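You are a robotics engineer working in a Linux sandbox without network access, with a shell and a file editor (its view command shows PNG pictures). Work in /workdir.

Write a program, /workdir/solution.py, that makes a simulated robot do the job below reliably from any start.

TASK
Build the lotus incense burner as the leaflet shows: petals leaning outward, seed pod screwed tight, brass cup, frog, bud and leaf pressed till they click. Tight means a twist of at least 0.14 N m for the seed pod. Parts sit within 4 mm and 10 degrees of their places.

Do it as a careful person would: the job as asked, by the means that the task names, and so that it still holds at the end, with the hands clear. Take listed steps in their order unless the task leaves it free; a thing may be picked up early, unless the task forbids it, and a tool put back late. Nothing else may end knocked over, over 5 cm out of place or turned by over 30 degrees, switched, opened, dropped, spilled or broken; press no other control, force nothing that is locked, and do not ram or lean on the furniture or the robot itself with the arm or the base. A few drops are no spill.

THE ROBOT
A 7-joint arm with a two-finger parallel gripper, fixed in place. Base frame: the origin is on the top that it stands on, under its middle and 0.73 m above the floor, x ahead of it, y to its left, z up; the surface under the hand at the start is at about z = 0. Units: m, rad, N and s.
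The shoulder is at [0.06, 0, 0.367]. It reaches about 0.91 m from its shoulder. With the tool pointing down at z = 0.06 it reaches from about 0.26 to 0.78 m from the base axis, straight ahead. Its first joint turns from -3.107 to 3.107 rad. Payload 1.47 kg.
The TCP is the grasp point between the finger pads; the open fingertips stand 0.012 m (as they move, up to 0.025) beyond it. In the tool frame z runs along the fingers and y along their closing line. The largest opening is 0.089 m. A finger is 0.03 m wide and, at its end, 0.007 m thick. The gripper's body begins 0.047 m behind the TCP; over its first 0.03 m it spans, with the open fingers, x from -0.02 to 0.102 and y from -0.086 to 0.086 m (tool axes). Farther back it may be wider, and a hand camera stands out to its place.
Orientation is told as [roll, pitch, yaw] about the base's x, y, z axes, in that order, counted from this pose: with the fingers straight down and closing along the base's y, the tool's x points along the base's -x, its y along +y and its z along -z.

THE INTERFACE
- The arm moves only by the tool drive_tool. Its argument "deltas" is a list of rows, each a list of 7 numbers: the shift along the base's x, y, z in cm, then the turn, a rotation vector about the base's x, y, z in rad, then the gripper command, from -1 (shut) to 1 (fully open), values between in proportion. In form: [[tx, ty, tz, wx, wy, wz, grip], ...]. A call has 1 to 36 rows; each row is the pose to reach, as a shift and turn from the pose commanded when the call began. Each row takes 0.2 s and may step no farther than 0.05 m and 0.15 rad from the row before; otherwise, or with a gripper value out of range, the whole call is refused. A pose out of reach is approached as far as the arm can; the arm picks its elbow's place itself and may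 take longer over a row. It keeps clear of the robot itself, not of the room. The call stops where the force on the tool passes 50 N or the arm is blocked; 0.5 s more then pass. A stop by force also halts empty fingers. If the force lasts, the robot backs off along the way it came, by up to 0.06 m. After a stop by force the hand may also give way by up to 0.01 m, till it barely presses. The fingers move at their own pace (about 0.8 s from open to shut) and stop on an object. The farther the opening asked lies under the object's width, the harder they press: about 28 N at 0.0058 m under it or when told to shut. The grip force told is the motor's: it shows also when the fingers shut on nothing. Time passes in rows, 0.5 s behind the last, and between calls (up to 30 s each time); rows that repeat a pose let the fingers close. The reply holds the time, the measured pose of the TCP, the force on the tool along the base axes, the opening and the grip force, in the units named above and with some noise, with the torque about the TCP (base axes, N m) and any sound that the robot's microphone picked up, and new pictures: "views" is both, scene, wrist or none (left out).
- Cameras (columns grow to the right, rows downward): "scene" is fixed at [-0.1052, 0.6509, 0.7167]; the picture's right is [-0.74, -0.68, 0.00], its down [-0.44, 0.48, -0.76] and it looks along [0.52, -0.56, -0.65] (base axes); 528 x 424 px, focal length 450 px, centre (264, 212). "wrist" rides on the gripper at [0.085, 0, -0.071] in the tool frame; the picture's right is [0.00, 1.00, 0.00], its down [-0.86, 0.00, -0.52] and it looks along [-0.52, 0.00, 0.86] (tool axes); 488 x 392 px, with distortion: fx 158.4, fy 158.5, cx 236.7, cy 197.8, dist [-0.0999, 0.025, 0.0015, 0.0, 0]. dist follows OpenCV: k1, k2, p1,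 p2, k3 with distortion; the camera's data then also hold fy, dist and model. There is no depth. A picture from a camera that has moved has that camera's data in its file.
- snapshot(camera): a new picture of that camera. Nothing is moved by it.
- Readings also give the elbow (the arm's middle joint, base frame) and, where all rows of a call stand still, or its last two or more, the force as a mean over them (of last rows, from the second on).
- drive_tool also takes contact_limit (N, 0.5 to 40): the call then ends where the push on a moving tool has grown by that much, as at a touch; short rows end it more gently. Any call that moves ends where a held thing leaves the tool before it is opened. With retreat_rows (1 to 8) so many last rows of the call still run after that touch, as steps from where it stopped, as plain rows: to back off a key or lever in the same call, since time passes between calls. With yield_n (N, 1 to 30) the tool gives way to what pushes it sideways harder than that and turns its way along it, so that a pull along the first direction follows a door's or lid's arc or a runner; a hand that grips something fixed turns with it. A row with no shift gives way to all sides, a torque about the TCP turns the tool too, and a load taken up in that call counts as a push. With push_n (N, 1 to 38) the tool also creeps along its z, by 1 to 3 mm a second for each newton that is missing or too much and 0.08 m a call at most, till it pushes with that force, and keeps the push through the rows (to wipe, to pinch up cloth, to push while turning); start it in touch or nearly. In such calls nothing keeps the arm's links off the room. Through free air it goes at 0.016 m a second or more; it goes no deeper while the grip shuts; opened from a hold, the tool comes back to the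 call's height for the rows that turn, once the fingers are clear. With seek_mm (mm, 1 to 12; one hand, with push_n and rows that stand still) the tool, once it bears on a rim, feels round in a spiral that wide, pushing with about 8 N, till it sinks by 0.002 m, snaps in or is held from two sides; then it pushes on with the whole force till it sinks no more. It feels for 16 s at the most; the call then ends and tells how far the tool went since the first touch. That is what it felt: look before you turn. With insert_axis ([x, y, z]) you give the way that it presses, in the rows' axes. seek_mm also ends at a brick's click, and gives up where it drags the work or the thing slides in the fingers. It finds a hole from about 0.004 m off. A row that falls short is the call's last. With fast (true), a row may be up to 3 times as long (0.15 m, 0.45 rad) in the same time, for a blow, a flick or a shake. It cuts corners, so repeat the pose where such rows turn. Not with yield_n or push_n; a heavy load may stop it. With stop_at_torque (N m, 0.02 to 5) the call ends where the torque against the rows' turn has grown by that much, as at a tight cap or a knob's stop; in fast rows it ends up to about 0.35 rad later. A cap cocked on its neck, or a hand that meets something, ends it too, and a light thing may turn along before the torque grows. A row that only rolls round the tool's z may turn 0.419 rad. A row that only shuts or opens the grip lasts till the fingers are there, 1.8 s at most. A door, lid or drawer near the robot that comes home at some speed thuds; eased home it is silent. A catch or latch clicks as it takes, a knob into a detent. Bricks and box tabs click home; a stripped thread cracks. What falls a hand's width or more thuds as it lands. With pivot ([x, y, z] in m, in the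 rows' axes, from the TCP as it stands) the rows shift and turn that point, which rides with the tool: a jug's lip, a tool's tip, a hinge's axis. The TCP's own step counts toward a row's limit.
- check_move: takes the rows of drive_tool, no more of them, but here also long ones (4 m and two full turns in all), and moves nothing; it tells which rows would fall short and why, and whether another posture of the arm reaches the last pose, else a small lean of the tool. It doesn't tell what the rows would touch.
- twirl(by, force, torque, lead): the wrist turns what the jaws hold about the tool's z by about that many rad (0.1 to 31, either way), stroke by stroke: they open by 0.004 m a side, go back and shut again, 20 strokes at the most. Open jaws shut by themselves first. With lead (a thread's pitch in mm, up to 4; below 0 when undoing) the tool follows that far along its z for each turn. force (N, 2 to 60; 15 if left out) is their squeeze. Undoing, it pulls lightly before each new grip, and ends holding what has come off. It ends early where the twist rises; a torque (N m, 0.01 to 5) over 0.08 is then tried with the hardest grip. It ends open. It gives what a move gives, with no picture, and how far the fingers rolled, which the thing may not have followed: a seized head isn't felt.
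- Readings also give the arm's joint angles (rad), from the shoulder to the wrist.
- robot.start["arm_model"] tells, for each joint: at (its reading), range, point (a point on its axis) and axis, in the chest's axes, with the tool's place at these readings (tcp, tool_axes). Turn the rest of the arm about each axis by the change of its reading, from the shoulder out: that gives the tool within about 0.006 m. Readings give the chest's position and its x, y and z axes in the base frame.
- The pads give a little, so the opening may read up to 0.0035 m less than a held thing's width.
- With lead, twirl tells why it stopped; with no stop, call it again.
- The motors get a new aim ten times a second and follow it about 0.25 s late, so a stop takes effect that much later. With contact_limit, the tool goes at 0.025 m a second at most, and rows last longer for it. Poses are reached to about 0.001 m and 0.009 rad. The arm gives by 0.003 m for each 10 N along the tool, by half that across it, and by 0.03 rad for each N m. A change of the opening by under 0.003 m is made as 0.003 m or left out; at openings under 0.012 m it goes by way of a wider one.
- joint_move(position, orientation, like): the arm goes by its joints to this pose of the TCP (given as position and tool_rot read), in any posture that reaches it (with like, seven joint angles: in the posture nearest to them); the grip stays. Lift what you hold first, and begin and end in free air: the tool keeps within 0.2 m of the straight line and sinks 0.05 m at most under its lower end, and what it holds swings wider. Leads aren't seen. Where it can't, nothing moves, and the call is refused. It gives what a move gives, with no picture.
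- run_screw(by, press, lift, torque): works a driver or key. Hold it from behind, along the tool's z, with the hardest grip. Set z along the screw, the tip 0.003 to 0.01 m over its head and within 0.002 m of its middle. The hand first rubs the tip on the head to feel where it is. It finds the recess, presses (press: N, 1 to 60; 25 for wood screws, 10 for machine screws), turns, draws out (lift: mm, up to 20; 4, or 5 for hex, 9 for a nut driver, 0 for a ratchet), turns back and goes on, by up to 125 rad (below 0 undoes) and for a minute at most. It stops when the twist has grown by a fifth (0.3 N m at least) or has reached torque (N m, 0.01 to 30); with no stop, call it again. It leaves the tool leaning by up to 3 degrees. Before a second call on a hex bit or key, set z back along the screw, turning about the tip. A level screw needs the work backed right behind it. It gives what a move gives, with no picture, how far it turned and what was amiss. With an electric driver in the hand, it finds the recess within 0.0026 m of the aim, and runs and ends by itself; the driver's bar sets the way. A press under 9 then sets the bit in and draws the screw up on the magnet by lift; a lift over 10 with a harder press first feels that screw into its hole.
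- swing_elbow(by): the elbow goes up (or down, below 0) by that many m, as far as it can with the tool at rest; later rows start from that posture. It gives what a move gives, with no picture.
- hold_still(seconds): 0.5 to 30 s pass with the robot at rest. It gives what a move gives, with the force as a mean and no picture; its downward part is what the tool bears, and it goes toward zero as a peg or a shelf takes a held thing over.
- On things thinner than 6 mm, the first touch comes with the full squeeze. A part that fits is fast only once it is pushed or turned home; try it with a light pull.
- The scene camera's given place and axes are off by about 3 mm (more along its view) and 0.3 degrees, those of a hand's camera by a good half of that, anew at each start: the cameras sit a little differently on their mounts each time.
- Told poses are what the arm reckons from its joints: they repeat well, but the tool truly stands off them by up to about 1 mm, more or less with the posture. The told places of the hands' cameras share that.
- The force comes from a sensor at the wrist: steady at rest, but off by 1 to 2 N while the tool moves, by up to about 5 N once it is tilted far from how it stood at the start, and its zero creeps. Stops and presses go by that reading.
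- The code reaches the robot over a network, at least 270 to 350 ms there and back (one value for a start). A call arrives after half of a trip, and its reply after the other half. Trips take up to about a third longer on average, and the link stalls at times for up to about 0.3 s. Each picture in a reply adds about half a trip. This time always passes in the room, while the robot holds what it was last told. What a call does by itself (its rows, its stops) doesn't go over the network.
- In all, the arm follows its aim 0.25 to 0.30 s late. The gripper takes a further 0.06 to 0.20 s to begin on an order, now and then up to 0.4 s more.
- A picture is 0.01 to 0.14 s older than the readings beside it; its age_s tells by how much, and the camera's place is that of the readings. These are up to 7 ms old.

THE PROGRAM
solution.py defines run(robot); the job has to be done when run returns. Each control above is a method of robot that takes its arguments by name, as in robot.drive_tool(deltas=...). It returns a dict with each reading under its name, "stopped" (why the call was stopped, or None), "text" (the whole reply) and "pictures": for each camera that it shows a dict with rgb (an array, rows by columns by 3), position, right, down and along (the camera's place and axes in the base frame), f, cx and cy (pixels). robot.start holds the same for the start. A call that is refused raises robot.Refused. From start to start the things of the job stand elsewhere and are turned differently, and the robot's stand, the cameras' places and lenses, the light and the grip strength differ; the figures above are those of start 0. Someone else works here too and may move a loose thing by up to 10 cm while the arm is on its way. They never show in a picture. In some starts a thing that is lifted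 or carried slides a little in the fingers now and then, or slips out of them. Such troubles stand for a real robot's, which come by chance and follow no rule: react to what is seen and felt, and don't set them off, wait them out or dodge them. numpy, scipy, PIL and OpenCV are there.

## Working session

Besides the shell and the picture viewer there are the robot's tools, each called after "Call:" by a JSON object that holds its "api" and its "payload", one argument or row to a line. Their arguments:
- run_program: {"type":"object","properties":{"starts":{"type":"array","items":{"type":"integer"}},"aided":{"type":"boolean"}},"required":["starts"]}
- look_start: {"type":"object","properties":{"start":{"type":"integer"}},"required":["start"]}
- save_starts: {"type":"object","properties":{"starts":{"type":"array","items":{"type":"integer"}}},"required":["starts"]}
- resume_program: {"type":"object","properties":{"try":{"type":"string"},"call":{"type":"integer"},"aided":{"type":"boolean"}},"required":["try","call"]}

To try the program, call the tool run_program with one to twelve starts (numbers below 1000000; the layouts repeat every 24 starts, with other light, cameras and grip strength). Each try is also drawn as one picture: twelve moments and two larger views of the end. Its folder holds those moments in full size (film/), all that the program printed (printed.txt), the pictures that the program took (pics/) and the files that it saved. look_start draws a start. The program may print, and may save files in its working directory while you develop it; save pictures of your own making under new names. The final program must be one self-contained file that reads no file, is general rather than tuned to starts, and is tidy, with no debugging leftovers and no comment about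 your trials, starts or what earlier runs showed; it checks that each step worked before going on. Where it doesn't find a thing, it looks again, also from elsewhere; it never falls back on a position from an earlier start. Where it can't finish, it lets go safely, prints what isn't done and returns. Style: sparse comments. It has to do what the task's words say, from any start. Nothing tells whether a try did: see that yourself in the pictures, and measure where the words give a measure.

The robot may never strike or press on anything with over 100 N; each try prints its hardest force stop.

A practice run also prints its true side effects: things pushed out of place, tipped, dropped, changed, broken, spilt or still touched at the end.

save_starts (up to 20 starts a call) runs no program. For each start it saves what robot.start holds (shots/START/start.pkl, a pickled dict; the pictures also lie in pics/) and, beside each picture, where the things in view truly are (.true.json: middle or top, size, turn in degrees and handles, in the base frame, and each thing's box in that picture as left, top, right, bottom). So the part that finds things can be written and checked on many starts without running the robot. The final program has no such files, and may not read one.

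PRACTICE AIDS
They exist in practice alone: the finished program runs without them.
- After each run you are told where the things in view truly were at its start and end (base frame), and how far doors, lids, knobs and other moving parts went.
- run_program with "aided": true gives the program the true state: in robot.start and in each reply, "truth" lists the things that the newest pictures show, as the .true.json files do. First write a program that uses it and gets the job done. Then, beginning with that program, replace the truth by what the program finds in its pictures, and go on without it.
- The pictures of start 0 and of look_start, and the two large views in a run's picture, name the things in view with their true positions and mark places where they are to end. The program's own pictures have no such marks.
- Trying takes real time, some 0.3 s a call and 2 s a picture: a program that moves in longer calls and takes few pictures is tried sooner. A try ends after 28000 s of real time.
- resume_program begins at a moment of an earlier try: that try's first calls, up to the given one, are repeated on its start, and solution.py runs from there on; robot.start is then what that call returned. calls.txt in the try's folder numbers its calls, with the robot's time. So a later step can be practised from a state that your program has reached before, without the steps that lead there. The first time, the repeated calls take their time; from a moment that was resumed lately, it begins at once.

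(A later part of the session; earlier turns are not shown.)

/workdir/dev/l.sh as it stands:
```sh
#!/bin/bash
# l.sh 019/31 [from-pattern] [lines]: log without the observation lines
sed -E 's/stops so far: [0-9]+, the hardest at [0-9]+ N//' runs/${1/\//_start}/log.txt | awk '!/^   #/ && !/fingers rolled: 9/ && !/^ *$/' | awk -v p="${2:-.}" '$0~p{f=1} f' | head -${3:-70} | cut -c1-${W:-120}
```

```bash
cd /workdir; grep -n "" runs/036_start105/log.txt | sed -n 1,200p | cut -c1-200 | grep -n -i -E "screw|is_tight|elbow|twirl" | head -20; cat dev/trace.py | head -120
```

```text
def _trace():
    import traceback,resource
    n=[0]; LOG=open('log.txt','w'); OBS={}
    def log(*a): print(*a,file=LOG,flush=True)
    globals()['log']=log
    def wrap(cls,name,after=None,before=None,say=False):
        f=getattr(cls,name)
        def g(self,*a,**k):
            if before: before(self,*a,**k)
            try: r=f(self,*a,**k)
            except Setback as e:
                if say: log(f'! #{n[0]-1} c{calls[0]}',name,e)
                raise
            if after: after(self,r,*a,**k)
            return r
        setattr(cls,name,g)
    pic0=Scout.picture; calls=[0]
    def pic(self,reply=None):
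        reply=reply or self.hand.drive([self.hand.aim],views='wrist'); v=pic0(self,reply); v.n=n[0]; W=self.world
        keep(reply,f'{n[0]:03d}',light=self.lens.light,corr=self.lens.correction); n[0]+=1; return v
    Scout.picture=pic
    def state(S,tag):
        W=S.world; pickle.dump(dict(light=S.lens.light,corr=S.lens.correction,dish=W.dish.T,racks=[(r.shape is PINK_RACK,r.T) for r in W.racks],leaflet=W.leaflet,wall=W.wall,q=S.hand.q,snags=W.snags,haunts=W.haunts,
            parts=[(p.kind.name,p.T,W.is_built_in(p) and p.site.seat) for p in W.parts],clutter=S.clutter.points.astype('f2')),open(f'{tag}.state','wb'))
    def I(v,k=1000): return ','.join(f'{x*k:.0f}' for x in v)
    def F(v,k=1000): return ','.join(f'{x*k:.1f}' for x in v)
    def desc(T): return f'{I(T[:3,3])} t{tilt_of(T)/DEG:.0f} y{heading(T[:3,0])/DEG:.0f}'
    wrap(Scout,'survey',lambda S,r:(keep(S.hand.robot.start,'start'),state(S,'survey'),log('survey',S.hand.reply['t'],len(S.world.racks),' '.join(p.kind.name[:2]+f'{p.merit*100:.0f}/{tilt_of(p.T)/DEG:.0f}' for p in S.world.parts))))
    wrap(Scout,'inspect',lambda S,r,p:(state(S,f'{n[0]:03d}'),log(f'#{n[0]} c{calls[0]} t{S.hand.reply["t"]:.0f} {p.kind.name} {desc(p.T)} m{p.merit:.2f} v{len(r)}')))
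    wrap(Scout,'update',lambda S,r,p,v:r or log(f'! #{n[0]-1} forgot {p.kind.name} {desc(p.T)}'))
    wrap(Scout,'search_for',lambda S,r,k,near=None:log(f'  found #{n[0]-1}',desc(S.world.parts[-1].T),f'm{S.world.parts[-1].merit:.2f}'),say=True)
    def planned(P,r,*a):
        if r is None: log('! no plan',f'{time.process_time()-P.t0:.0f}s'); return
        L=inv(r.site.T)@r.leave[0]
        log(f'  {"re"*bool(a)}plan {r.cost:.1f}','dish' if r.site.fixture is P.world.dish else 'rack' if r.site.fixture else 'spot',desc(r.site.T),'lean',r.take and f'{180-tilt_of(r.take[0])/DEG:.0f}',f'{180-tilt_of(r.leave[0])/DEG:.0f} pad',I(put(inv(L),r.grips.hold)),'tab'*int(r.grips.hold[2]<0),'out' if L[0,0]>0 else 'in',f'{time.process_time()-P.t0:.0f}s')
    for nm in('plan','replan'): wrap(Planner,nm,planned,lambda P,*a:setattr(P,'t0',time.process_time()))
    wrap(Planner,'drag',lambda P,r:log('! drag',r and I(r[2])))
    wrap(Worker,'confirm',lambda K,r,p,h,v,*a:log(f'  confirm #{v[-1].n}',F(r[:3,3])) if norm(r[:3,3])>.001 else 0)
    wrap(Worker,'pick',lambda K,r,p,pl,v:log(f'  held #{n[0]-1} w{K.hand.width*1000:.1f} s{K.ss:.2f}',F(put(K.held.in_tool,pl.grips.hold)),I(rotvec(K.held.in_tool@inv(K.was)),1/DEG)),lambda K,p,pl,v:setattr(K,'was',inv(pl.take[0])@p.T))
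    def observed(K,r,site,*a,**k):
        p=K.held.part; R=inv(site.T)@p.T; low=(0,0,0) if p.kind.spins else (0,0,-TAB)
        OBS[n[0]-1]=(p.kind.name,p.T,site.T); pickle.dump(OBS,open('obs.pkl','wb'))
        log(f'   #{n[0]-1} h{r[2,3]*1000:.1f}',F(put(R,low)[:2]),'r',F(rotvec(R)[:2 if p.kind.round else 3],1/DEG),f's{K.ss*100:.0f} f{K.fs*100:.0f}/{K.fv:.0f} F',I(K.hand.force,1),f'L{K.lim}' if K.hand.reply['stopped'] else '')
    wrap(Worker,'observe',observed); wrap(Worker,'push',before=lambda K,s,f,force,stir=0:setattr(Worker,'lim',force))
    fit0=fit; last=[0]
    def fit1(shape,*a,**k):
        r=fit0(shape,*a,**k); last[0]=r
        if shape in(HUB,PINK_RACK,WHITE_RACK): Worker.fs,Worker.fv=r[2],r[1]
        else: Worker.ss=r[2]
        return r
    globals()['fit']=fit1; Worker.fv=Worker.fs=Worker.ss=Worker.lim=0
    def seated(S,r,p,site,v,but):
        R=inv(site.T)@r.T; log(f'  seated #{n[0]-1} s{r.support:.2f} m{r.merit:.2f}/{p.merit:.2f}',F(R[:3,3]),'r',F(rotvec(R),1/DEG))
    wrap(Scout,'measure',seated)
    def ticked(J,r,st,p,site): log(f'TICK {p.kind.name} #{n[0]-1} c{calls[0]} t{J.hand.reply["t"]:.0f}')
    wrap(Job,'tick',ticked)
    def reached(K,T,P,v,*a):
        R=inv(P.step.sites[0].T)@P.part.T; log(f'  down #{n[0]-1} lean {180-tilt_of(T)/DEG:.0f} part',F(R[:3,3]),'r',F(rotvec(R),1/DEG))
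    wrap(Worker,'reach_down',reached); wrap(Worker,'is_tight',lambda K,r,w:log('  tight',r,K.hand.reply['torque'],K.hand.force,calls[0]-K.c0),lambda K,w:setattr(K,'c0',calls[0]))
    def driven(H,r,path,**k):
        if H.opening==0 and H.width<.002 and k.get('contact_limit') and r['stopped']: log('    press',k['contact_limit'],F(H.at[:3,3]-fingertip(0)*UP),'F',I(H.force,1))
    wrap(Hand,'drive',driven)
    def noted(H,r,reply):
        calls[0]+=1
        x=[l[:130] for l in extra(reply) if l and not l.startswith(('stopped in row','mean force','picture','wrist','scene','pics','age','strokes','stops so far'))]
        if x and H.__dict__.get('aim') is not None: log('    ',*x)
    wrap(Hand,'note',noted); wrap(Hand,'can_move',lambda *a:calls.__setitem__(0,calls[0]+1))
    wrap(Hand,'grow_route',lambda H,r,*a:log('  grow',r and len(r),a[-1]))
    call0=Hand.call
    def call(H,control,**k):
        try: return call0(H,control,**k)
        except Setback as e:
            if 'like' in k: log('  refused',I(H.at[:3,3]),'>',I(k['position']),'q',I(k['like'],100))
            raise
    Hand.call=call
    wrap(Worker,'draw_out',lambda K,r,p,f:calls[0]-K.c0>2 and log('  rocked',calls[0]-K.c0),lambda K,*a:setattr(K,'c0',calls[0]))
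    for nm in('advance','recover'): wrap(Job,nm,say=True)
    def limit(J,step):
        if J.hand.reply['t']>4300: step.patience=-1
    wrap(Job,'advance',before=limit)
    b0=Job.build
    def build(J):
        try: b0(J); log('DONE')
        except Setback: raise
        except Exception: log('! '+traceback.format_exc()); print(traceback.format_exc()[-300:])
        finally: log('end',J.hand.reply['t'],f'cpu {time.process_time():.0f} mem {resource.getrusage(0).ru_maxrss//1024}'); J.scout.clutter and state(J.scout,'end')
    Job.build=build
    globals()['print']=lambda *a,**k:__import__('builtins').print(*a,**k) if k or not ': ' in str(a[0]) or 'Not' in str(a[0]) or 'Error' in str(a[0]) else None
_trace()
```

```bash
cd /workdir; W=170 dev/l.sh 036/105 . 60; grep -n "" runs/036_start105/calls.txt | sed -n 60,140p | cut -c1-220 | grep -v joint_move | tail -50
```

```text
survey 59.6 2 se86/0 bu82/3 le82/0 fr85/1 pi89/66 pi86/69 pi90/69 pi88/68 pi89/69 wh93/1 wh93/52 wh84/23 wh91/51 wh64/52 br87/1 in94/0
#16 c36 t84 seed pod 318,-167,21 t2 y73 m0.90 v2
  plan -0.5 dish 269,40,41 t0 y-4 lean 9 8 pad -0,-0,13  out 1s
! #19 c46 advance the seed pod slipped out
  found #22 380,-137,42 t179 y-29 m0.81
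#25 c61 t130 seed pod 380,-137,42 t180 y-31 m0.81 v2
  plan 31.3 spot 189,-279,63 t180 y180 lean 8 8 pad -0,-0,20  in 12s
  held #28 w22.1 s0.91 0.0,-0.1,20.9 1,-0,2
#34 c86 t189 seed pod 190,-280,63 t180 y-82 m0.77 v2
  plan 7.3 spot 172,-294,31 t73 y40 lean 45 62 pad 8,-0,20  in 12s
  held #37 w36.7 s0.91 9.0,-0.1,21.3 -4,1,-4
#43 c115 t256 seed pod 175,-295,32 t72 y-161 m0.83 v2
  plan 1.6 dish 269,40,41 t0 y-4 lean 65 8 pad -8,0,16  out 0s
  confirm #43 -0.2,0.3,-1.0
  held #46 w36.7 s0.88 -8.1,0.8,17.0 1,-1,1
  seated #54 s0.75 m0.78/0.75 -0.0,0.1,5.0 r -0.1,-0.1,-0.4
#55 c149 t320 seed pod 268,41,46 t0 y-4 m0.78 v2
  down #56 lean 0 part 0.2,0.8,5.1 r 0.4,-1.1,0.0
     fingers rolled: 1.326 stopped: the twist at the wrist rose to the torque asked for
  tight True [0.02, 0.0, 0.26] [-2.2 -1.9  7. ] 16
TICK seed pod #59 c189 t473
#62 c194 t482 brass cup 445,-363,-0 t2 y116 m0.82 v2
  plan 0.9 dish 268,42,76 t0 y-8 lean 22 23 pad 8,-0,23  out 1s
  held #65 w18.0 s0.87 7.9,-0.5,22.8 1,2,-3
  seated #72 s0.73 m0.77/0.77 0.3,0.1,0.6 r -2.0,0.6,0.1
#73 c222 t538 brass cup 268,42,77 t2 y-7 m0.77 v2
  down #74 lean 0 part 1.0,-0.5,0.6 r -4.2,-2.8,0.3
    press 3 268.9,42.5,96.3 F -0,0,0
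    press 14 269.2,42.6,96.3 F -1,0,2
     heard: snap
    press 26 268.9,42.6,95.1 F -1,-0,2
TICK brass cup #74 c236 t568
#77 c242 t578 pink petal 398,-339,8 t69 y19 m0.90 v2
  plan 3.9 rack 238,-188,20 t0 y176 lean 9 60 pad -0,-0,20  out 3s
  held #80 w33.7 s0.90 -0.7,0.2,20.5 1,-0,-0
  seated #87 s0.93 m0.94/0.95 0.3,0.1,0.8 r 0.2,2.5,-0.2
#88 c274 t646 pink petal 237,-187,21 t3 y176 m0.94 v2
  plan 0.0 dish 243,45,41 t0 y172 lean 21 24 pad 11,-0,14  in 0s
  held #91 w33.3 s0.90 9.6,-0.5,14.0 -1,0,1
  seated #97 s0.99 m0.48/0.94 0.2,-0.1,2.5 r 0.1,0.3,-0.0
TICK pink petal #97 c296 t693
#100 c301 t702 pink petal 396,-275,8 t70 y153 m0.89 v2
  plan 6.5 rack 166,-216,20 t0 y-4 lean 8 78 pad -4,-0,20  out 3s
  held #103 w33.7 s0.82 -4.4,1.1,20.8 -1,1,-0
  grow 4 150
  seated #139 s0.87 m0.79/0.88 1.1,-0.6,1.9 r 1.0,1.3,-0.2
#140 c371 t839 pink petal 163,-215,20 t2 y-5 m0.88 v2
  plan 0.4 dish 285,25,41 t0 y-44 lean 20 18 pad -4,0,17  out 0s
  confirm #140 -0.4,-0.2,1.1
  held #143 w33.3 s0.86 -4.8,-0.3,17.1 -1,-1,1
  seated #150 s0.84 m0.76/0.88 -0.1,0.0,-0.2 r -0.0,2.5,-0.2
TICK pink petal #150 c399 t896
#153 c404 t904 pink petal 330,-355,26 t66 y123 m0.88 v2
  plan 7.9 rack 155,-282,20 t0 y-6 lean 16 78 pad -4,0,21  out 15s
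  held #156 w34.0 s0.92 -4.9,0.6,21.1 2,1,1
  seated #166 s0.86 m0.79/0.82 1.1,-0.1,1.8 r 0.1,2.0,0.3
#167 c443 t996 pink petal 155,-283,22 t2 y-6 m0.79 v2
  plan 1.1 dish 263,68,41 t0 y100 lean 26 24 pad 11,-0,20  in 0s
  held #170 w34.0 s0.72 10.3,0.8,19.3 1,-2,1
  seated #176 s0.92 m0.85/0.79 1.0,0.1,1.6 r -0.2,3.3,-0.0
73:73 166.6 s drive_tool
74:74 167.1 s check_move
75:75 170.6 s drive_tool
76:76 172.7 s drive_tool
77:77 175.6 s drive_tool
78:78 177.5 s drive_tool
79:79 179.8 s drive_tool
80:80 181.4 s drive_tool
82:82 184.5 s drive_tool
85:85 188.9 s drive_tool
87:87 203.9 s check_move
88:88 206.0 s drive_tool
89:89 207.0 s drive_tool
90:90 210.4 s drive_tool
91:91 213.7 s drive_tool
92:92 216.0 s drive_tool
93:93 217.2 s drive_tool
94:94 218.3 s drive_tool
95:95 220.7 s drive_tool
96:96 222.7 s drive_tool
97:97 224.6 s drive_tool
102:102 233.3 s drive_tool
103:103 233.8 s check_move
104:104 237.3 s drive_tool
105:105 239.6 s drive_tool
106:106 241.9 s drive_tool
107:107 244.0 s drive_tool
108:108 246.2 s drive_tool
109:109 247.9 s drive_tool
112:112 253.0 s drive_tool
114:114 256.3 s drive_tool
118:118 262.9 s check_move
119:119 264.6 s drive_tool
120:120 265.7 s drive_tool
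121:121 269.0 s drive_tool
122:122 272.3 s drive_tool
123:123 274.6 s drive_tool
124:124 275.9 s drive_tool
125:125 277.0 s drive_tool
126:126 279.5 s drive_tool
127:127 281.6 s drive_tool
128:128 283.5 s drive_tool
133:133 292.3 s drive_tool
134:134 292.9 s check_move
135:135 295.7 s drive_tool
136:136 298.0 s drive_tool
137:137 299.5 s drive_tool
138:138 303.0 s drive_tool
139:139 304.6 s drive_tool
140:140 306.7 s drive_tool
```

```bash
cd /workdir; sed -n 150,190p runs/036_start105/calls.txt | tr '\n' ';' | cut -c1-1500; echo; for d in runs/036_start*; do echo $d $(grep -m1 "dish .* t0" $d/log.txt | cut -c1-50) '|' $(grep -A6 -m1 "TICK seed" $d/log.txt | grep -m1 dish | cut -c1-50) $(grep -m1 tight $d/log.txt); done; ls runs/036_start105 | grep -v -E "rec|state"; cat dev/env.py
```

```text
150 324.8 s joint_move;151 326.3 s joint_move;152 327.8 s joint_move;153 328.1 s check_move;154 330.0 s drive_tool;155 331.1 s drive_tool;156 334.4 s drive_tool;157 337.7 s drive_tool;158 369.4 s twirl;159 400.9 s twirl;160 425.0 s twirl;161 427.1 s drive_tool;162 428.8 s drive_tool;163 430.4 s drive_tool;164 432.1 s drive_tool;165 433.8 s drive_tool;166 435.5 s drive_tool;167 437.1 s drive_tool;168 438.8 s drive_tool;169 440.5 s drive_tool;170 442.2 s drive_tool;171 443.9 s drive_tool;172 445.5 s drive_tool;173 447.2 s drive_tool;174 448.9 s drive_tool;175 450.6 s drive_tool;176 452.2 s drive_tool;177 453.9 s drive_tool;178 455.4 s drive_tool;179 457.5 s drive_tool;180 459.4 s drive_tool;181 461.7 s drive_tool;182 463.3 s drive_tool;183 465.2 s joint_move;184 466.8 s joint_move;185 467.9 s drive_tool;186 470.0 s joint_move;187 471.8 s joint_move;188 472.8 s drive_tool;189 475.7 s joint_move;190 476.7 s drive_tool;

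runs/036_start103 plan 0.1 dish 287,198,41 t0 y1 lean 8 7 pad 0,0, | plan 0.9 dish 288,198,76 t0 y0 lean 7 8 pad -0,- tight True [0.01, 0.07, 0.24] [-0.7 -1.6 4.7] 3
runs/036_start104 plan 0.1 dish 319,119,41 t0 y-2 lean 8 8 pad 0,0 | plan 0.9 dish 319,119,76 t0 y-2 lean 7 8 pad 0,0 tight True [0.06, 0.1, 0.23] [-0.6 -1.3 3.9] 3
runs/036_start105 plan -0.5 dish 269,40,41 t0 y-4 lean 9 8 pad -0, | plan 0.9 dish 268,42,76 t0 y-8 lean 22 23 pad 8, tight True [0.02, 0.0, 0.26] [-2.2 -1.9 7. ] 16
runs/036_start109 plan 0.2 dish 324,89,41 t0 y2 lean 9 8 pad 0,0,1 | plan 2.1 dish 325,89,76 t0 y1 lean 7 8 pad 0,0,2 tight True [0.07, 0.01, 0.25] [-1.1 -1.1 3.6] 4
runs/036_start88 plan 0.1 dish 320,184,41 t0 y-6 lean 9 8 pad 0,- | plan 0.8 dish 318,185,76 t0 y-13 lean 10 8 pad - tight False [0.01, -0.03, 0.0] [-0.5 -0.1 0.6] 25
runs/036_start89 plan 0.3 dish 277,116,41 t0 y-1 lean 9 8 pad -0, | plan 0.9 dish 283,123,76 t0 y-1 lean 5 8 pad 0,0 tight True [-0.04, -0.04, 0.23] [-3.5 -1.7 9.7] 9
runs/036_start90 plan 0.1 dish 313,178,41 t0 y2 lean 9 8 pad -0,- | plan 1.5 dish 311,178,76 t0 y2 lean 6 8 pad -0,0 tight True [0.02, 0.05, 0.25] [-0.9 -1.3 3.8] 4
runs/036_start91 plan 0.0 dish 288,113,41 t0 y-1 lean 8 8 pad 0,0 | plan 2.2 dish 301,120,76 t0 y-1 lean 6 8 pad 0,0 tight True [-0.06, -0.01, 0.25] [-1.5 -0.8 4.7] 4
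runs/036_start92 plan 0.2 dish 351,-97,41 t0 y-45 lean 8 8 pad 0, | tight True [-0.01, 0.05, 0.23] [-3.9 0.5 10.1] 6
runs/036_start93 plan 0.2 dish 302,131,41 t0 y7 lean 9 8 pad -0,- | plan 0.8 dish 301,131,76 t0 y4 lean 5 8 pad 0,0, tight True [-0.02, -0.03, 0.23] [-1.8 -2.5 6.7] 15
runs/036_start94 plan 0.0 dish 299,-106,41 t0 y-41 lean 9 8 pad 0 | plan 1.2 dish 314,-109,76 t0 y-43 lean 8 8 pad 0 tight True [0.03, 0.04, 0.23] [-0.2 0.3 2.2] 3
runs/036_start95 plan 0.2 dish 270,-280,41 t0 y-87 lean 9 8 pad 0 | plan 1.4 dish 270,-279,76 t0 y-87 lean 2 0 pad - tight True [0.01, -0.14, 0.44] [-3.5 2.6 10.1] 15
calls.txt
film
film.png
log.txt
obs.pkl
pics
printed.txt
solution.py
import glob,os,sys
os.chdir('/workdir')
exec(compile(''.join(open(f).read() for f in sorted(glob.glob('src/*.py')))+open('dev/dbg.py').read(),'src','exec'))
def grid(ims,c):
    ims=list(ims)
    while len(ims)%c: ims.append(np.zeros_like(ims[0]))
    return np.vstack([np.hstack(ims[i:i+c]) for i in range(0,len(ims),c)])
def show(ims,c,name='a'): cv2.imwrite(f'view/{name}.png',grid(ims,c)[:,:,::-1])
RUNS=sorted(glob.glob('runs/01[23]_start*'))
def dataset(d):
    lens=Lens(); recs=[load(f) for f in sorted(glob.glob(d+'/[0-9]*.rec'))]
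    V=[View(r['pictures']['wrist'],lens,r['grip_width']) for r in recs]
    sv=[v for v,r in zip(V,recs) if 'target' not in r]; lens.light=table_colour(sv)
    near={}
    for v,r in zip(V,recs):
        if 'target' in r: near.setdefault((r['target']['name'],tuple(r['target']['centre'])),(r['target'],[]))[1].append(v)
    return lens,sv,list(near.values()),pickle.load(open(d+'/truth.pkl','rb'))
def truth_poses(t):
    K=KINDS[t['name']]; c=np.array(t['centre']); S=K.shape
    if 'petal' in t['name']: Rs=[yawed(t['yaw']*DEG)@pitched(t['tilt']*DEG)] if t['tilt']<100 else [yawed((t['yaw']+a)*DEG)@pitched(-t['tilt']*DEG) for a in range(0,360,10)]
    elif K is FROG: Rs=[yawed((t['yaw']-90)*DEG)]
    else: Rs=[yawed(a*DEG)@pitched(t['tilt']*DEG) for a in (range(0,360,10) if t['tilt']>10 else [0])]
    return K,[shift(c)@R@shift(-S.centre) for R in Rs]
BYNAME={K.name:K for K in KINDS.values()}
def heightmap(W,pts,k=400):
    im=np.zeros((int(.9*k),int(1.5*k),3),'u1'); F=inv(shift(W.dish.T[:3,3])@yawed(heading(W.wall[:3,0])))
    def px(p): q=put(F,p); return np.c_[(.75-q[:,1])*k,(.45-q[:,0])*k].astype(int)
    pts=pts[np.argsort(pts[:,2])]
    cols=cv2.applyColorMap(np.clip(pts[:,2:]/.17*255,0,255).astype('u1'),cv2.COLORMAP_JET)[:,0,::-1]
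    for p,c in zip(px(pts),cols): cv2.circle(im,tuple(map(int,p)),2,tuple(map(int,c)),-1)
    for sh,T in W.covers()+[(f.shape,f.T) for f in [W.dish,*W.racks]]+[(LEAFLET,W.leaflet),(PLATE,np.eye(4))]:
        cv2.polylines(im,[cv2.convexHull(px(put(T,sh.hull)).astype('i4'))],True,(255,255,255))
    cv2.circle(im,tuple(map(int,px(W.chain.foot[None])[0])),int(.066*k),(255,0,255))
    return im
def state(d,tag='survey'):
    s=pickle.load(open(f'{d}/{tag}.state','rb')); lens=Lens(); lens.light,lens.correction=s['light'],s['corr']
    W=World(Chain(load(d+'/start.rec')),lens); W.dish=Fixture(DISH,HUB,s['dish']); W.leaflet,W.wall=s['leaflet'],s['wall']; lens.board=W.leaflet@pitched(28.5*DEG)
    W.racks=[Fixture(*[PINK_RACK if p else WHITE_RACK]*2,T) for p,T in s['racks']]
    for n,T,seat in s['parts']:
        p=Part(BYNAME[n],T,.8,.8); W.parts.append(p)
        if seat is not False: p.site=Site(W.dish,seat,0)
    W.haunts=s.get('haunts') or [p.heart for p in W.parts if p.kind is not CUP]
    K=Clutter(W); K.points=s['clutter'].astype(float); W.q=s['q']
    return W,K
def view(d,n,lens):
    r=load(f'{d}/{int(n):03d}.rec'); v=View(r['pictures']['wrist'],lens,r['grip_width']); v.r=r
    v.tool=frame(Rotation.from_euler('xyz',r['tool_rot']).as_matrix()@TOOL_DOWN,r['position']); return v
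def surveyed(d):
    """World, survey views and true hearts of any run with a survey"""
    if os.path.exists(d+'/survey.state'):
        W,K=state(d); n=int(sorted(glob.glob(d+'/[0-9]*.state')+['z/015.x'])[0].split('/')[-1][:3])-2
        return W,[view(d,i,W.lens) for i in range(n)],{p.kind:p.heart for p in W.parts[::-1]}
    lens,V,near,truth=dataset(d); w=pickle.load(open(d+'/world.pkl','rb')); lens.correction=w[4]
    W=World(Chain(load(d+'/start.rec')),lens); W.dish=Fixture(DISH,HUB,w[0]); W.leaflet,W.wall=w[2],w[3]; lens.board=W.leaflet@pitched(28.5*DEG)
    W.racks=[Fixture(*[PINK_RACK if put(inv(W.leaflet),T[:3,3])[1]<0 else WHITE_RACK]*2,T) for T in w[1]]
    W.parts=[Part(BYNAME[x[0]],x[1],.8,.8) for x in w[5]]
    W.haunts=[p.heart for p in W.parts if p.kind is not CUP]
    return W,V,{KINDS[t['name']]:np.array(t['centre']) for t in truth if t['name'] in KINDS}
```

```bash
cd /workdir; cat > solution.py <<'EOF'
import numpy as np
def run(robot):
    def say(tag, r): print(tag, np.round(r['position'], 4), np.round(r['contact_force'], 1), r['torque'], r['stopped'], r['grip_width'], r.get('tool_rot'))
    say('start', robot.start)
    g = 2 * 0.025 / 0.089 - 1
    def mv(d, n, **k):
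        return robot.drive_tool(deltas=[[*(np.array(d) * (i + 1) / n).tolist(), 0, 0, 0, g] for i in range(n)] + [[*d, 0, 0, 0, g]], **k)
    say('up5', mv([0, 0, .5], 3, views='both'))
    say('side', mv([3, 1, 0], 8, contact_limit=12, views='both'))
    say('up5', mv([0, 0, .5], 3))
    say('side', mv([1.5, .5, 0], 4, contact_limit=12, views='both'))
    say('up5', mv([0, 0, .5], 3))
    say('side', mv([1.5, .5, 0], 4, contact_limit=12, views='both'))
    say('down', mv([0, 0, -1.8], 18, contact_limit=5, views='both'))
EOF
python -m py_compile solution.py; rm -rf __pycache__; head -3 runs/036_start105/calls.txt
```

```text
1 2.0 s joint_move
2 3.1 s drive_tool
3 5.1 s joint_move
```

Call:
{"api": "resume_program", "payload": {
  "try": "036_start105",
  "call": 177
}}

```text
start 105: the program ran to its end; ended at 473 s after 7 calls; force stops 0; side effects: lotus pod is still touched; picture: runs/037_start105/film.png
truly, at the start (base frame, m): lotus leaf dish middle [0.269, 0.04, 0.028], turned -93.0 degrees; small pink petal middle [0.524, -0.269, 0.005], turned -141.0 degrees; small pink petal middle [0.418, -0.332, 0.005], turned 21.0 degrees; small pink petal middle [0.335, -0.333, 0.024], turned 127.0 degrees; small pink petal middle [0.067, -0.347, 0.005], turned -101.0 degrees; small pink petal middle [0.378, -0.266, 0.005], turned 152.0 degrees; large white petal middle [0.232, 0.416, 0.021], turned -67.0 degrees; large white petal middle [0.04, 0.418, 0.006], turned 165.0 degrees; large white petal middle [0.271, 0.332, 0.037], turned 0.0 degrees; large white petal middle [0.442, 0.342, 0.006], turned 12.0 degrees; incense cone middle [0.396, -0.2, 0.017], turned -138.0 degrees; seed pod middle [0.319, -0.168, 0.041], turned 86.0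 degrees; brass incense cup middle [0.445, -0.364, 0.01], turned -101.0 degrees; lotus bud middle [0.311, -0.281, 0.066], turned -94.0 degrees; lotus leaf middle [0.333, 0.365, 0.05], turned -90.0 degrees; burner frog middle [0.333, 0.24, 0.036], turned -90.0 degrees
truly, at the end (base frame, m): lotus leaf dish middle [0.326, 0.061, 0.028], turned -97.0 degrees; small pink petal middle [0.524, -0.269, 0.005], turned -141.0 degrees; small pink petal middle [0.418, -0.332, 0.005], turned 21.0 degrees; small pink petal middle [0.335, -0.333, 0.024], turned 127.0 degrees; small pink petal middle [0.067, -0.347, 0.005], turned -101.0 degrees; small pink petal middle [0.378, -0.266, 0.005], turned 152.0 degrees; large white petal middle [0.232, 0.416, 0.021], turned -67.0 degrees; large white petal middle [0.04, 0.418, 0.006], turned 165.0 degrees; large white petal middle [0.013, 0.247, 0.006], turned -156.0 degrees; large white petal middle [0.271, 0.332, 0.037], turned 0.0 degrees; incense cone middle [0.396, -0.2, 0.017], turned -138.0 degrees; seed pod middle [0.326, 0.061, 0.062], turned -137.0 degrees; brass incense cup middle [0.445, -0.364, 0.01], turned -101.0 degrees; lotus bud middle [0.311, -0.284, 0.065], turned -95.0 degrees; lotus leaf middle [0.333, 0.365, 0.05], turned -90.0 degrees; burner frog middle [0.333, 0.24, 0.036], turned -90.0 degrees
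start [0.2655 0.0401 0.0901] [ 1.5 -0.3 -7.7] [0.0, -0.04, 0.18] None 0.0367 [0.001, -0.008, -2.733]
up5 [0.2652 0.0399 0.094 ] [ -0.3   0.1 -14.1] [0.0, -0.05, -0.02] None 0.0367 [0.002, -0.009, -2.739]
side [0.2952 0.0504 0.0982] [ -0.4   0.  -14. ] [0.03, -0.05, -0.02] None 0.0367 [0.007, -0.005, -2.738]
up5 [0.2955 0.0501 0.1033] [ -0.6   0.4 -14. ] [-0.05, -0.07, -0.02] None 0.0367 [0.007, -0.005, -2.738]
side [0.3102 0.0552 0.1033] [ -0.4   0.1 -13.8] [0.0, -0.05, -0.02] None 0.0367 [0.007, -0.005, -2.738]
up5 [0.3097 0.055  0.108 ] [ -0.3   0.1 -14.2] [-0.01, -0.04, -0.02] None 0.0367 [0.007, -0.005, -2.738]
side [0.3247 0.0603 0.1078] [ -0.4  -0.1 -13.9] [0.03, -0.05, -0.02] None 0.0367 [0.007, -0.007, -2.741]
down [0.3255 0.06   0.0903] [ -0.9   0.1 -13.4] [0.0, -0.08, -0.01] None 0.0367 [0.004, -0.007, -2.74]
```

```bash
cd /workdir; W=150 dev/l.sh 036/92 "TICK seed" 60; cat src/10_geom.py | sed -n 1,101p
```

```text
TICK seed pod #31 c98 t288
#34 c105 t300 brass cup 353,-464,19 t180 y51 m0.76 v2
  plan 12.0 spot 469,87,31 t90 y120 lean 67 22 pad -0,-0,22  out 14s
  refused 305,-496,248 > 317,-509,84 q -160,160,68,54,18,186,-222
  refused 317,-508,172 > 317,-509,84 q -160,160,68,54,18,186,-222
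  refused 321,-506,132 > 317,-509,84 q -160,160,68,54,18,186,-222
  refused 322,-504,111 > 317,-509,84 q -160,160,68,54,18,186,-222
     out of reach, approached as far as the arm can: row 2 (row 2: the arm is stretched; short by 0.007 m and 0.0 rad)
! #33 c115 advance the grip is out of reach
     out of reach, approached as far as the arm can: row 2 (row 2: the arm is stretched; short by 0.007 m and 0.0 rad)
#36 c126 t353 brass cup 352,-465,19 t178 y52 m0.39 v2
  plan 13.4 spot 469,87,31 t90 y120 lean 66 22 pad -8,-0,23  out 14s
  confirm #36 -0.3,0.4,-1.0
  confirm #37 0.2,0.5,-1.1
  held #39 w17.6 s0.55 -7.7,1.3,23.7 2,17,5
#45 c158 t431 brass cup 471,85,28 t91 y-145 m0.79 v2
  plan 4.1 dish 350,-95,76 t0 y-50 lean 76 15 pad -8,0,23  out 0s
  held #48 w18.0 s0.72 -7.5,1.1,22.4 3,2,-1
  seated #55 s0.79 m0.79/0.78 0.1,-0.3,-0.9 r 0.6,-0.3,-0.3
#56 c190 t494 brass cup 349,-95,75 t1 y-50 m0.79 v2
  down #57 lean 0 part -0.5,-0.3,-0.3 r -0.1,0.8,-0.4
    press 3 349.5,-95.0,94.6 F -0,-0,0
    press 14 349.7,-95.1,94.6 F 0,-0,0
    press 26 349.5,-95.2,94.6 F -1,-0,2
    press 40 350.1,-95.4,94.5 F 0,-1,2
! #57 c202 advance the brass cup does not click
  seated #59 s0.77 m0.77/0.77 0.0,-0.1,-0.9 r 0.0,0.6,0.2
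#60 c207 t531 brass cup 350,-95,75 t1 y-50 m0.77 v2
  down #61 lean 0 part -0.6,0.1,-0.8 r 0.9,1.0,0.1
    press 3 349.7,-95.1,94.3 F -0,-0,0
    press 14 350.0,-95.3,94.3 F -0,0,1
    press 26 350.0,-95.4,94.3 F -0,-0,0
    press 40 350.1,-95.6,94.4 F 0,-0,0
! #61 c219 advance the brass cup does not click
  seated #63 s0.84 m0.70/0.71 -0.2,-0.1,-1.6 r 0.4,0.1,0.1
#64 c224 t568 brass cup 349,-95,74 t0 y-50 m0.70 v2
  down #65 lean 0 part -0.2,0.3,-1.3 r 1.5,0.1,0.0
    press 3 349.9,-95.3,94.1 F 0,-1,0
    press 14 349.8,-95.4,94.1 F -0,-0,1
    press 26 350.0,-95.5,94.1 F -0,-1,1
    press 40 350.3,-95.6,94.1 F -0,-0,2
! #65 c237 advance the brass cup does not click
  grow 3 150
  seated #67 s0.76 m0.61/0.60 -0.1,-0.0,-1.6 r -0.3,0.0,-0.1
#68 c248 t616 brass cup 349,-95,74 t0 y-50 m0.61 v2
  plan 1.7 dish 349,-95,76 t0 y-50 lean 0 0 pad -0,0,23  out 1s
  held #71 w17.6 s0.70 0.2,-0.2,22.4 -0,-1,0
  seated #79 s0.84 m0.81/0.81 0.3,-0.1,-0.5 r -0.7,1.1,0.3
#80 c276 t671 brass cup 349,-95,75 t1 y-50 m0.81 v2
  down #81 lean 0 part 0.3,-0.5,-0.4 r -2.0,0.6,0.4
    press 3 350.0,-95.7,94.4 F -0,-1,0
    press 14 350.0,-95.9,94.4 F -0,-1,0
    press 26 350.4,-96.0,94.4 F -1,-0,2
    press 40 350.0,-95.8,94.4 F -1,-0,2
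! #81 c288 advance the brass cup does not click
  seated #83 s0.79 m0.60/0.59 0.3,0.1,-0.2 r -0.4,1.2,-0.1
#84 c293 t708 brass cup 350,-95,76 t1 y-50 m0.60 v2
  down #85 lean 0 part 0.7,0.1,-0.5 r -1.0,-0.4,-0.3
    press 3 350.6,-95.7,94.4 F 0,-1,0
    press 14 350.5,-95.6,94.4 F 0,-0,1
"""Builds the lotus incense burner in the leaflet's order, guided by the wrist camera and by touch."""
from contextlib import suppress
from copy import copy
from functools import partial

import cv2
import numpy as np
from numpy.linalg import inv, norm
from scipy import ndimage
from scipy.interpolate import CubicSpline
from scipy.spatial import ConvexHull, cKDTree
from scipy.spatial.transform import Rotation

MM = 0.001
DEG = np.pi / 180
UP = np.array([0.0, 0.0, 1.0])
LEVEL = 1 - UP
TOOL_DOWN = np.diag([-1.0, 1.0, -1.0])


class Setback(Exception):
    """A step did not work out and has to be looked at anew."""


# ---------------------------------------------------------------- geometry

def unit(v):
    return v / (norm(v, axis=-1, keepdims=True) + 1e-12)


def pose(turn=(0, 0, 0), at=(0, 0, 0)):
    """4x4 poses from rotation vectors and positions; both broadcast."""
    turn, at = np.broadcast_arrays(np.asarray(turn, float), np.asarray(at, float))
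    T = np.zeros(turn.shape[:-1] + (4, 4))
    T[..., :3, :3] = Rotation.from_rotvec(turn.reshape(-1, 3).copy()).as_matrix().reshape(turn.shape + (3,))
    T[..., :3, 3] = at
    T[..., 3, 3] = 1
    return T


def frame(axes, at):
    return pose(Rotation.from_matrix(axes).as_rotvec(), at)


def shift(*v):
    return pose(at=np.squeeze(v))


def yawed(angle):
    return pose(np.multiply.outer(angle, (0, 0, 1.0)))


def pitched(angle):
    return pose(np.multiply.outer(angle, (0, 1.0, 0)))


def rotvec(T):
    return Rotation.from_matrix(T[..., :3, :3].reshape(-1, 3, 3)).as_rotvec().reshape(T.shape[:-2] + (3,))


def put(T, points):
    points = np.asarray(points, float)
    if T.ndim == 2:
        return points @ T[:3, :3].T + T[:3, 3]
    return points @ np.swapaxes(T[..., :3, :3], -1, -2) + T[..., None, :3, 3]


def about(point, turn):
    return pose(turn, point) @ shift(-np.asarray(point))


def between(A, B, share):
    T = pose(np.multiply.outer(share, rotvec(B @ inv(A)))) @ A
    T[..., :3, 3] = A[:3, 3] + np.multiply.outer(share, B[:3, 3] - A[:3, 3])
    return T


def gap(A, B):
    return norm(A[:3, 3] - B[:3, 3]), norm(rotvec(A @ inv(B)))


def tilt_of(T):
    return np.arccos(np.clip(T[..., 2, 2], -1, 1))


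def heading(v):
    return np.arctan2(v[..., 1], v[..., 0])


def polar(angle, radius=1.0, z=0.0):
    return np.stack(np.broadcast_arrays(radius * np.cos(angle), radius * np.sin(angle), z), -1)


def lattice(*axes):
    return np.stack(np.meshgrid(*axes, indexing='ij'), -1).reshape(-1, len(axes))


def thinned(points, step):
    return points[np.unique(np.round(points / step).astype(int) @ (1 << 40, 1 << 20, 1), return_index=True)[1]]
```

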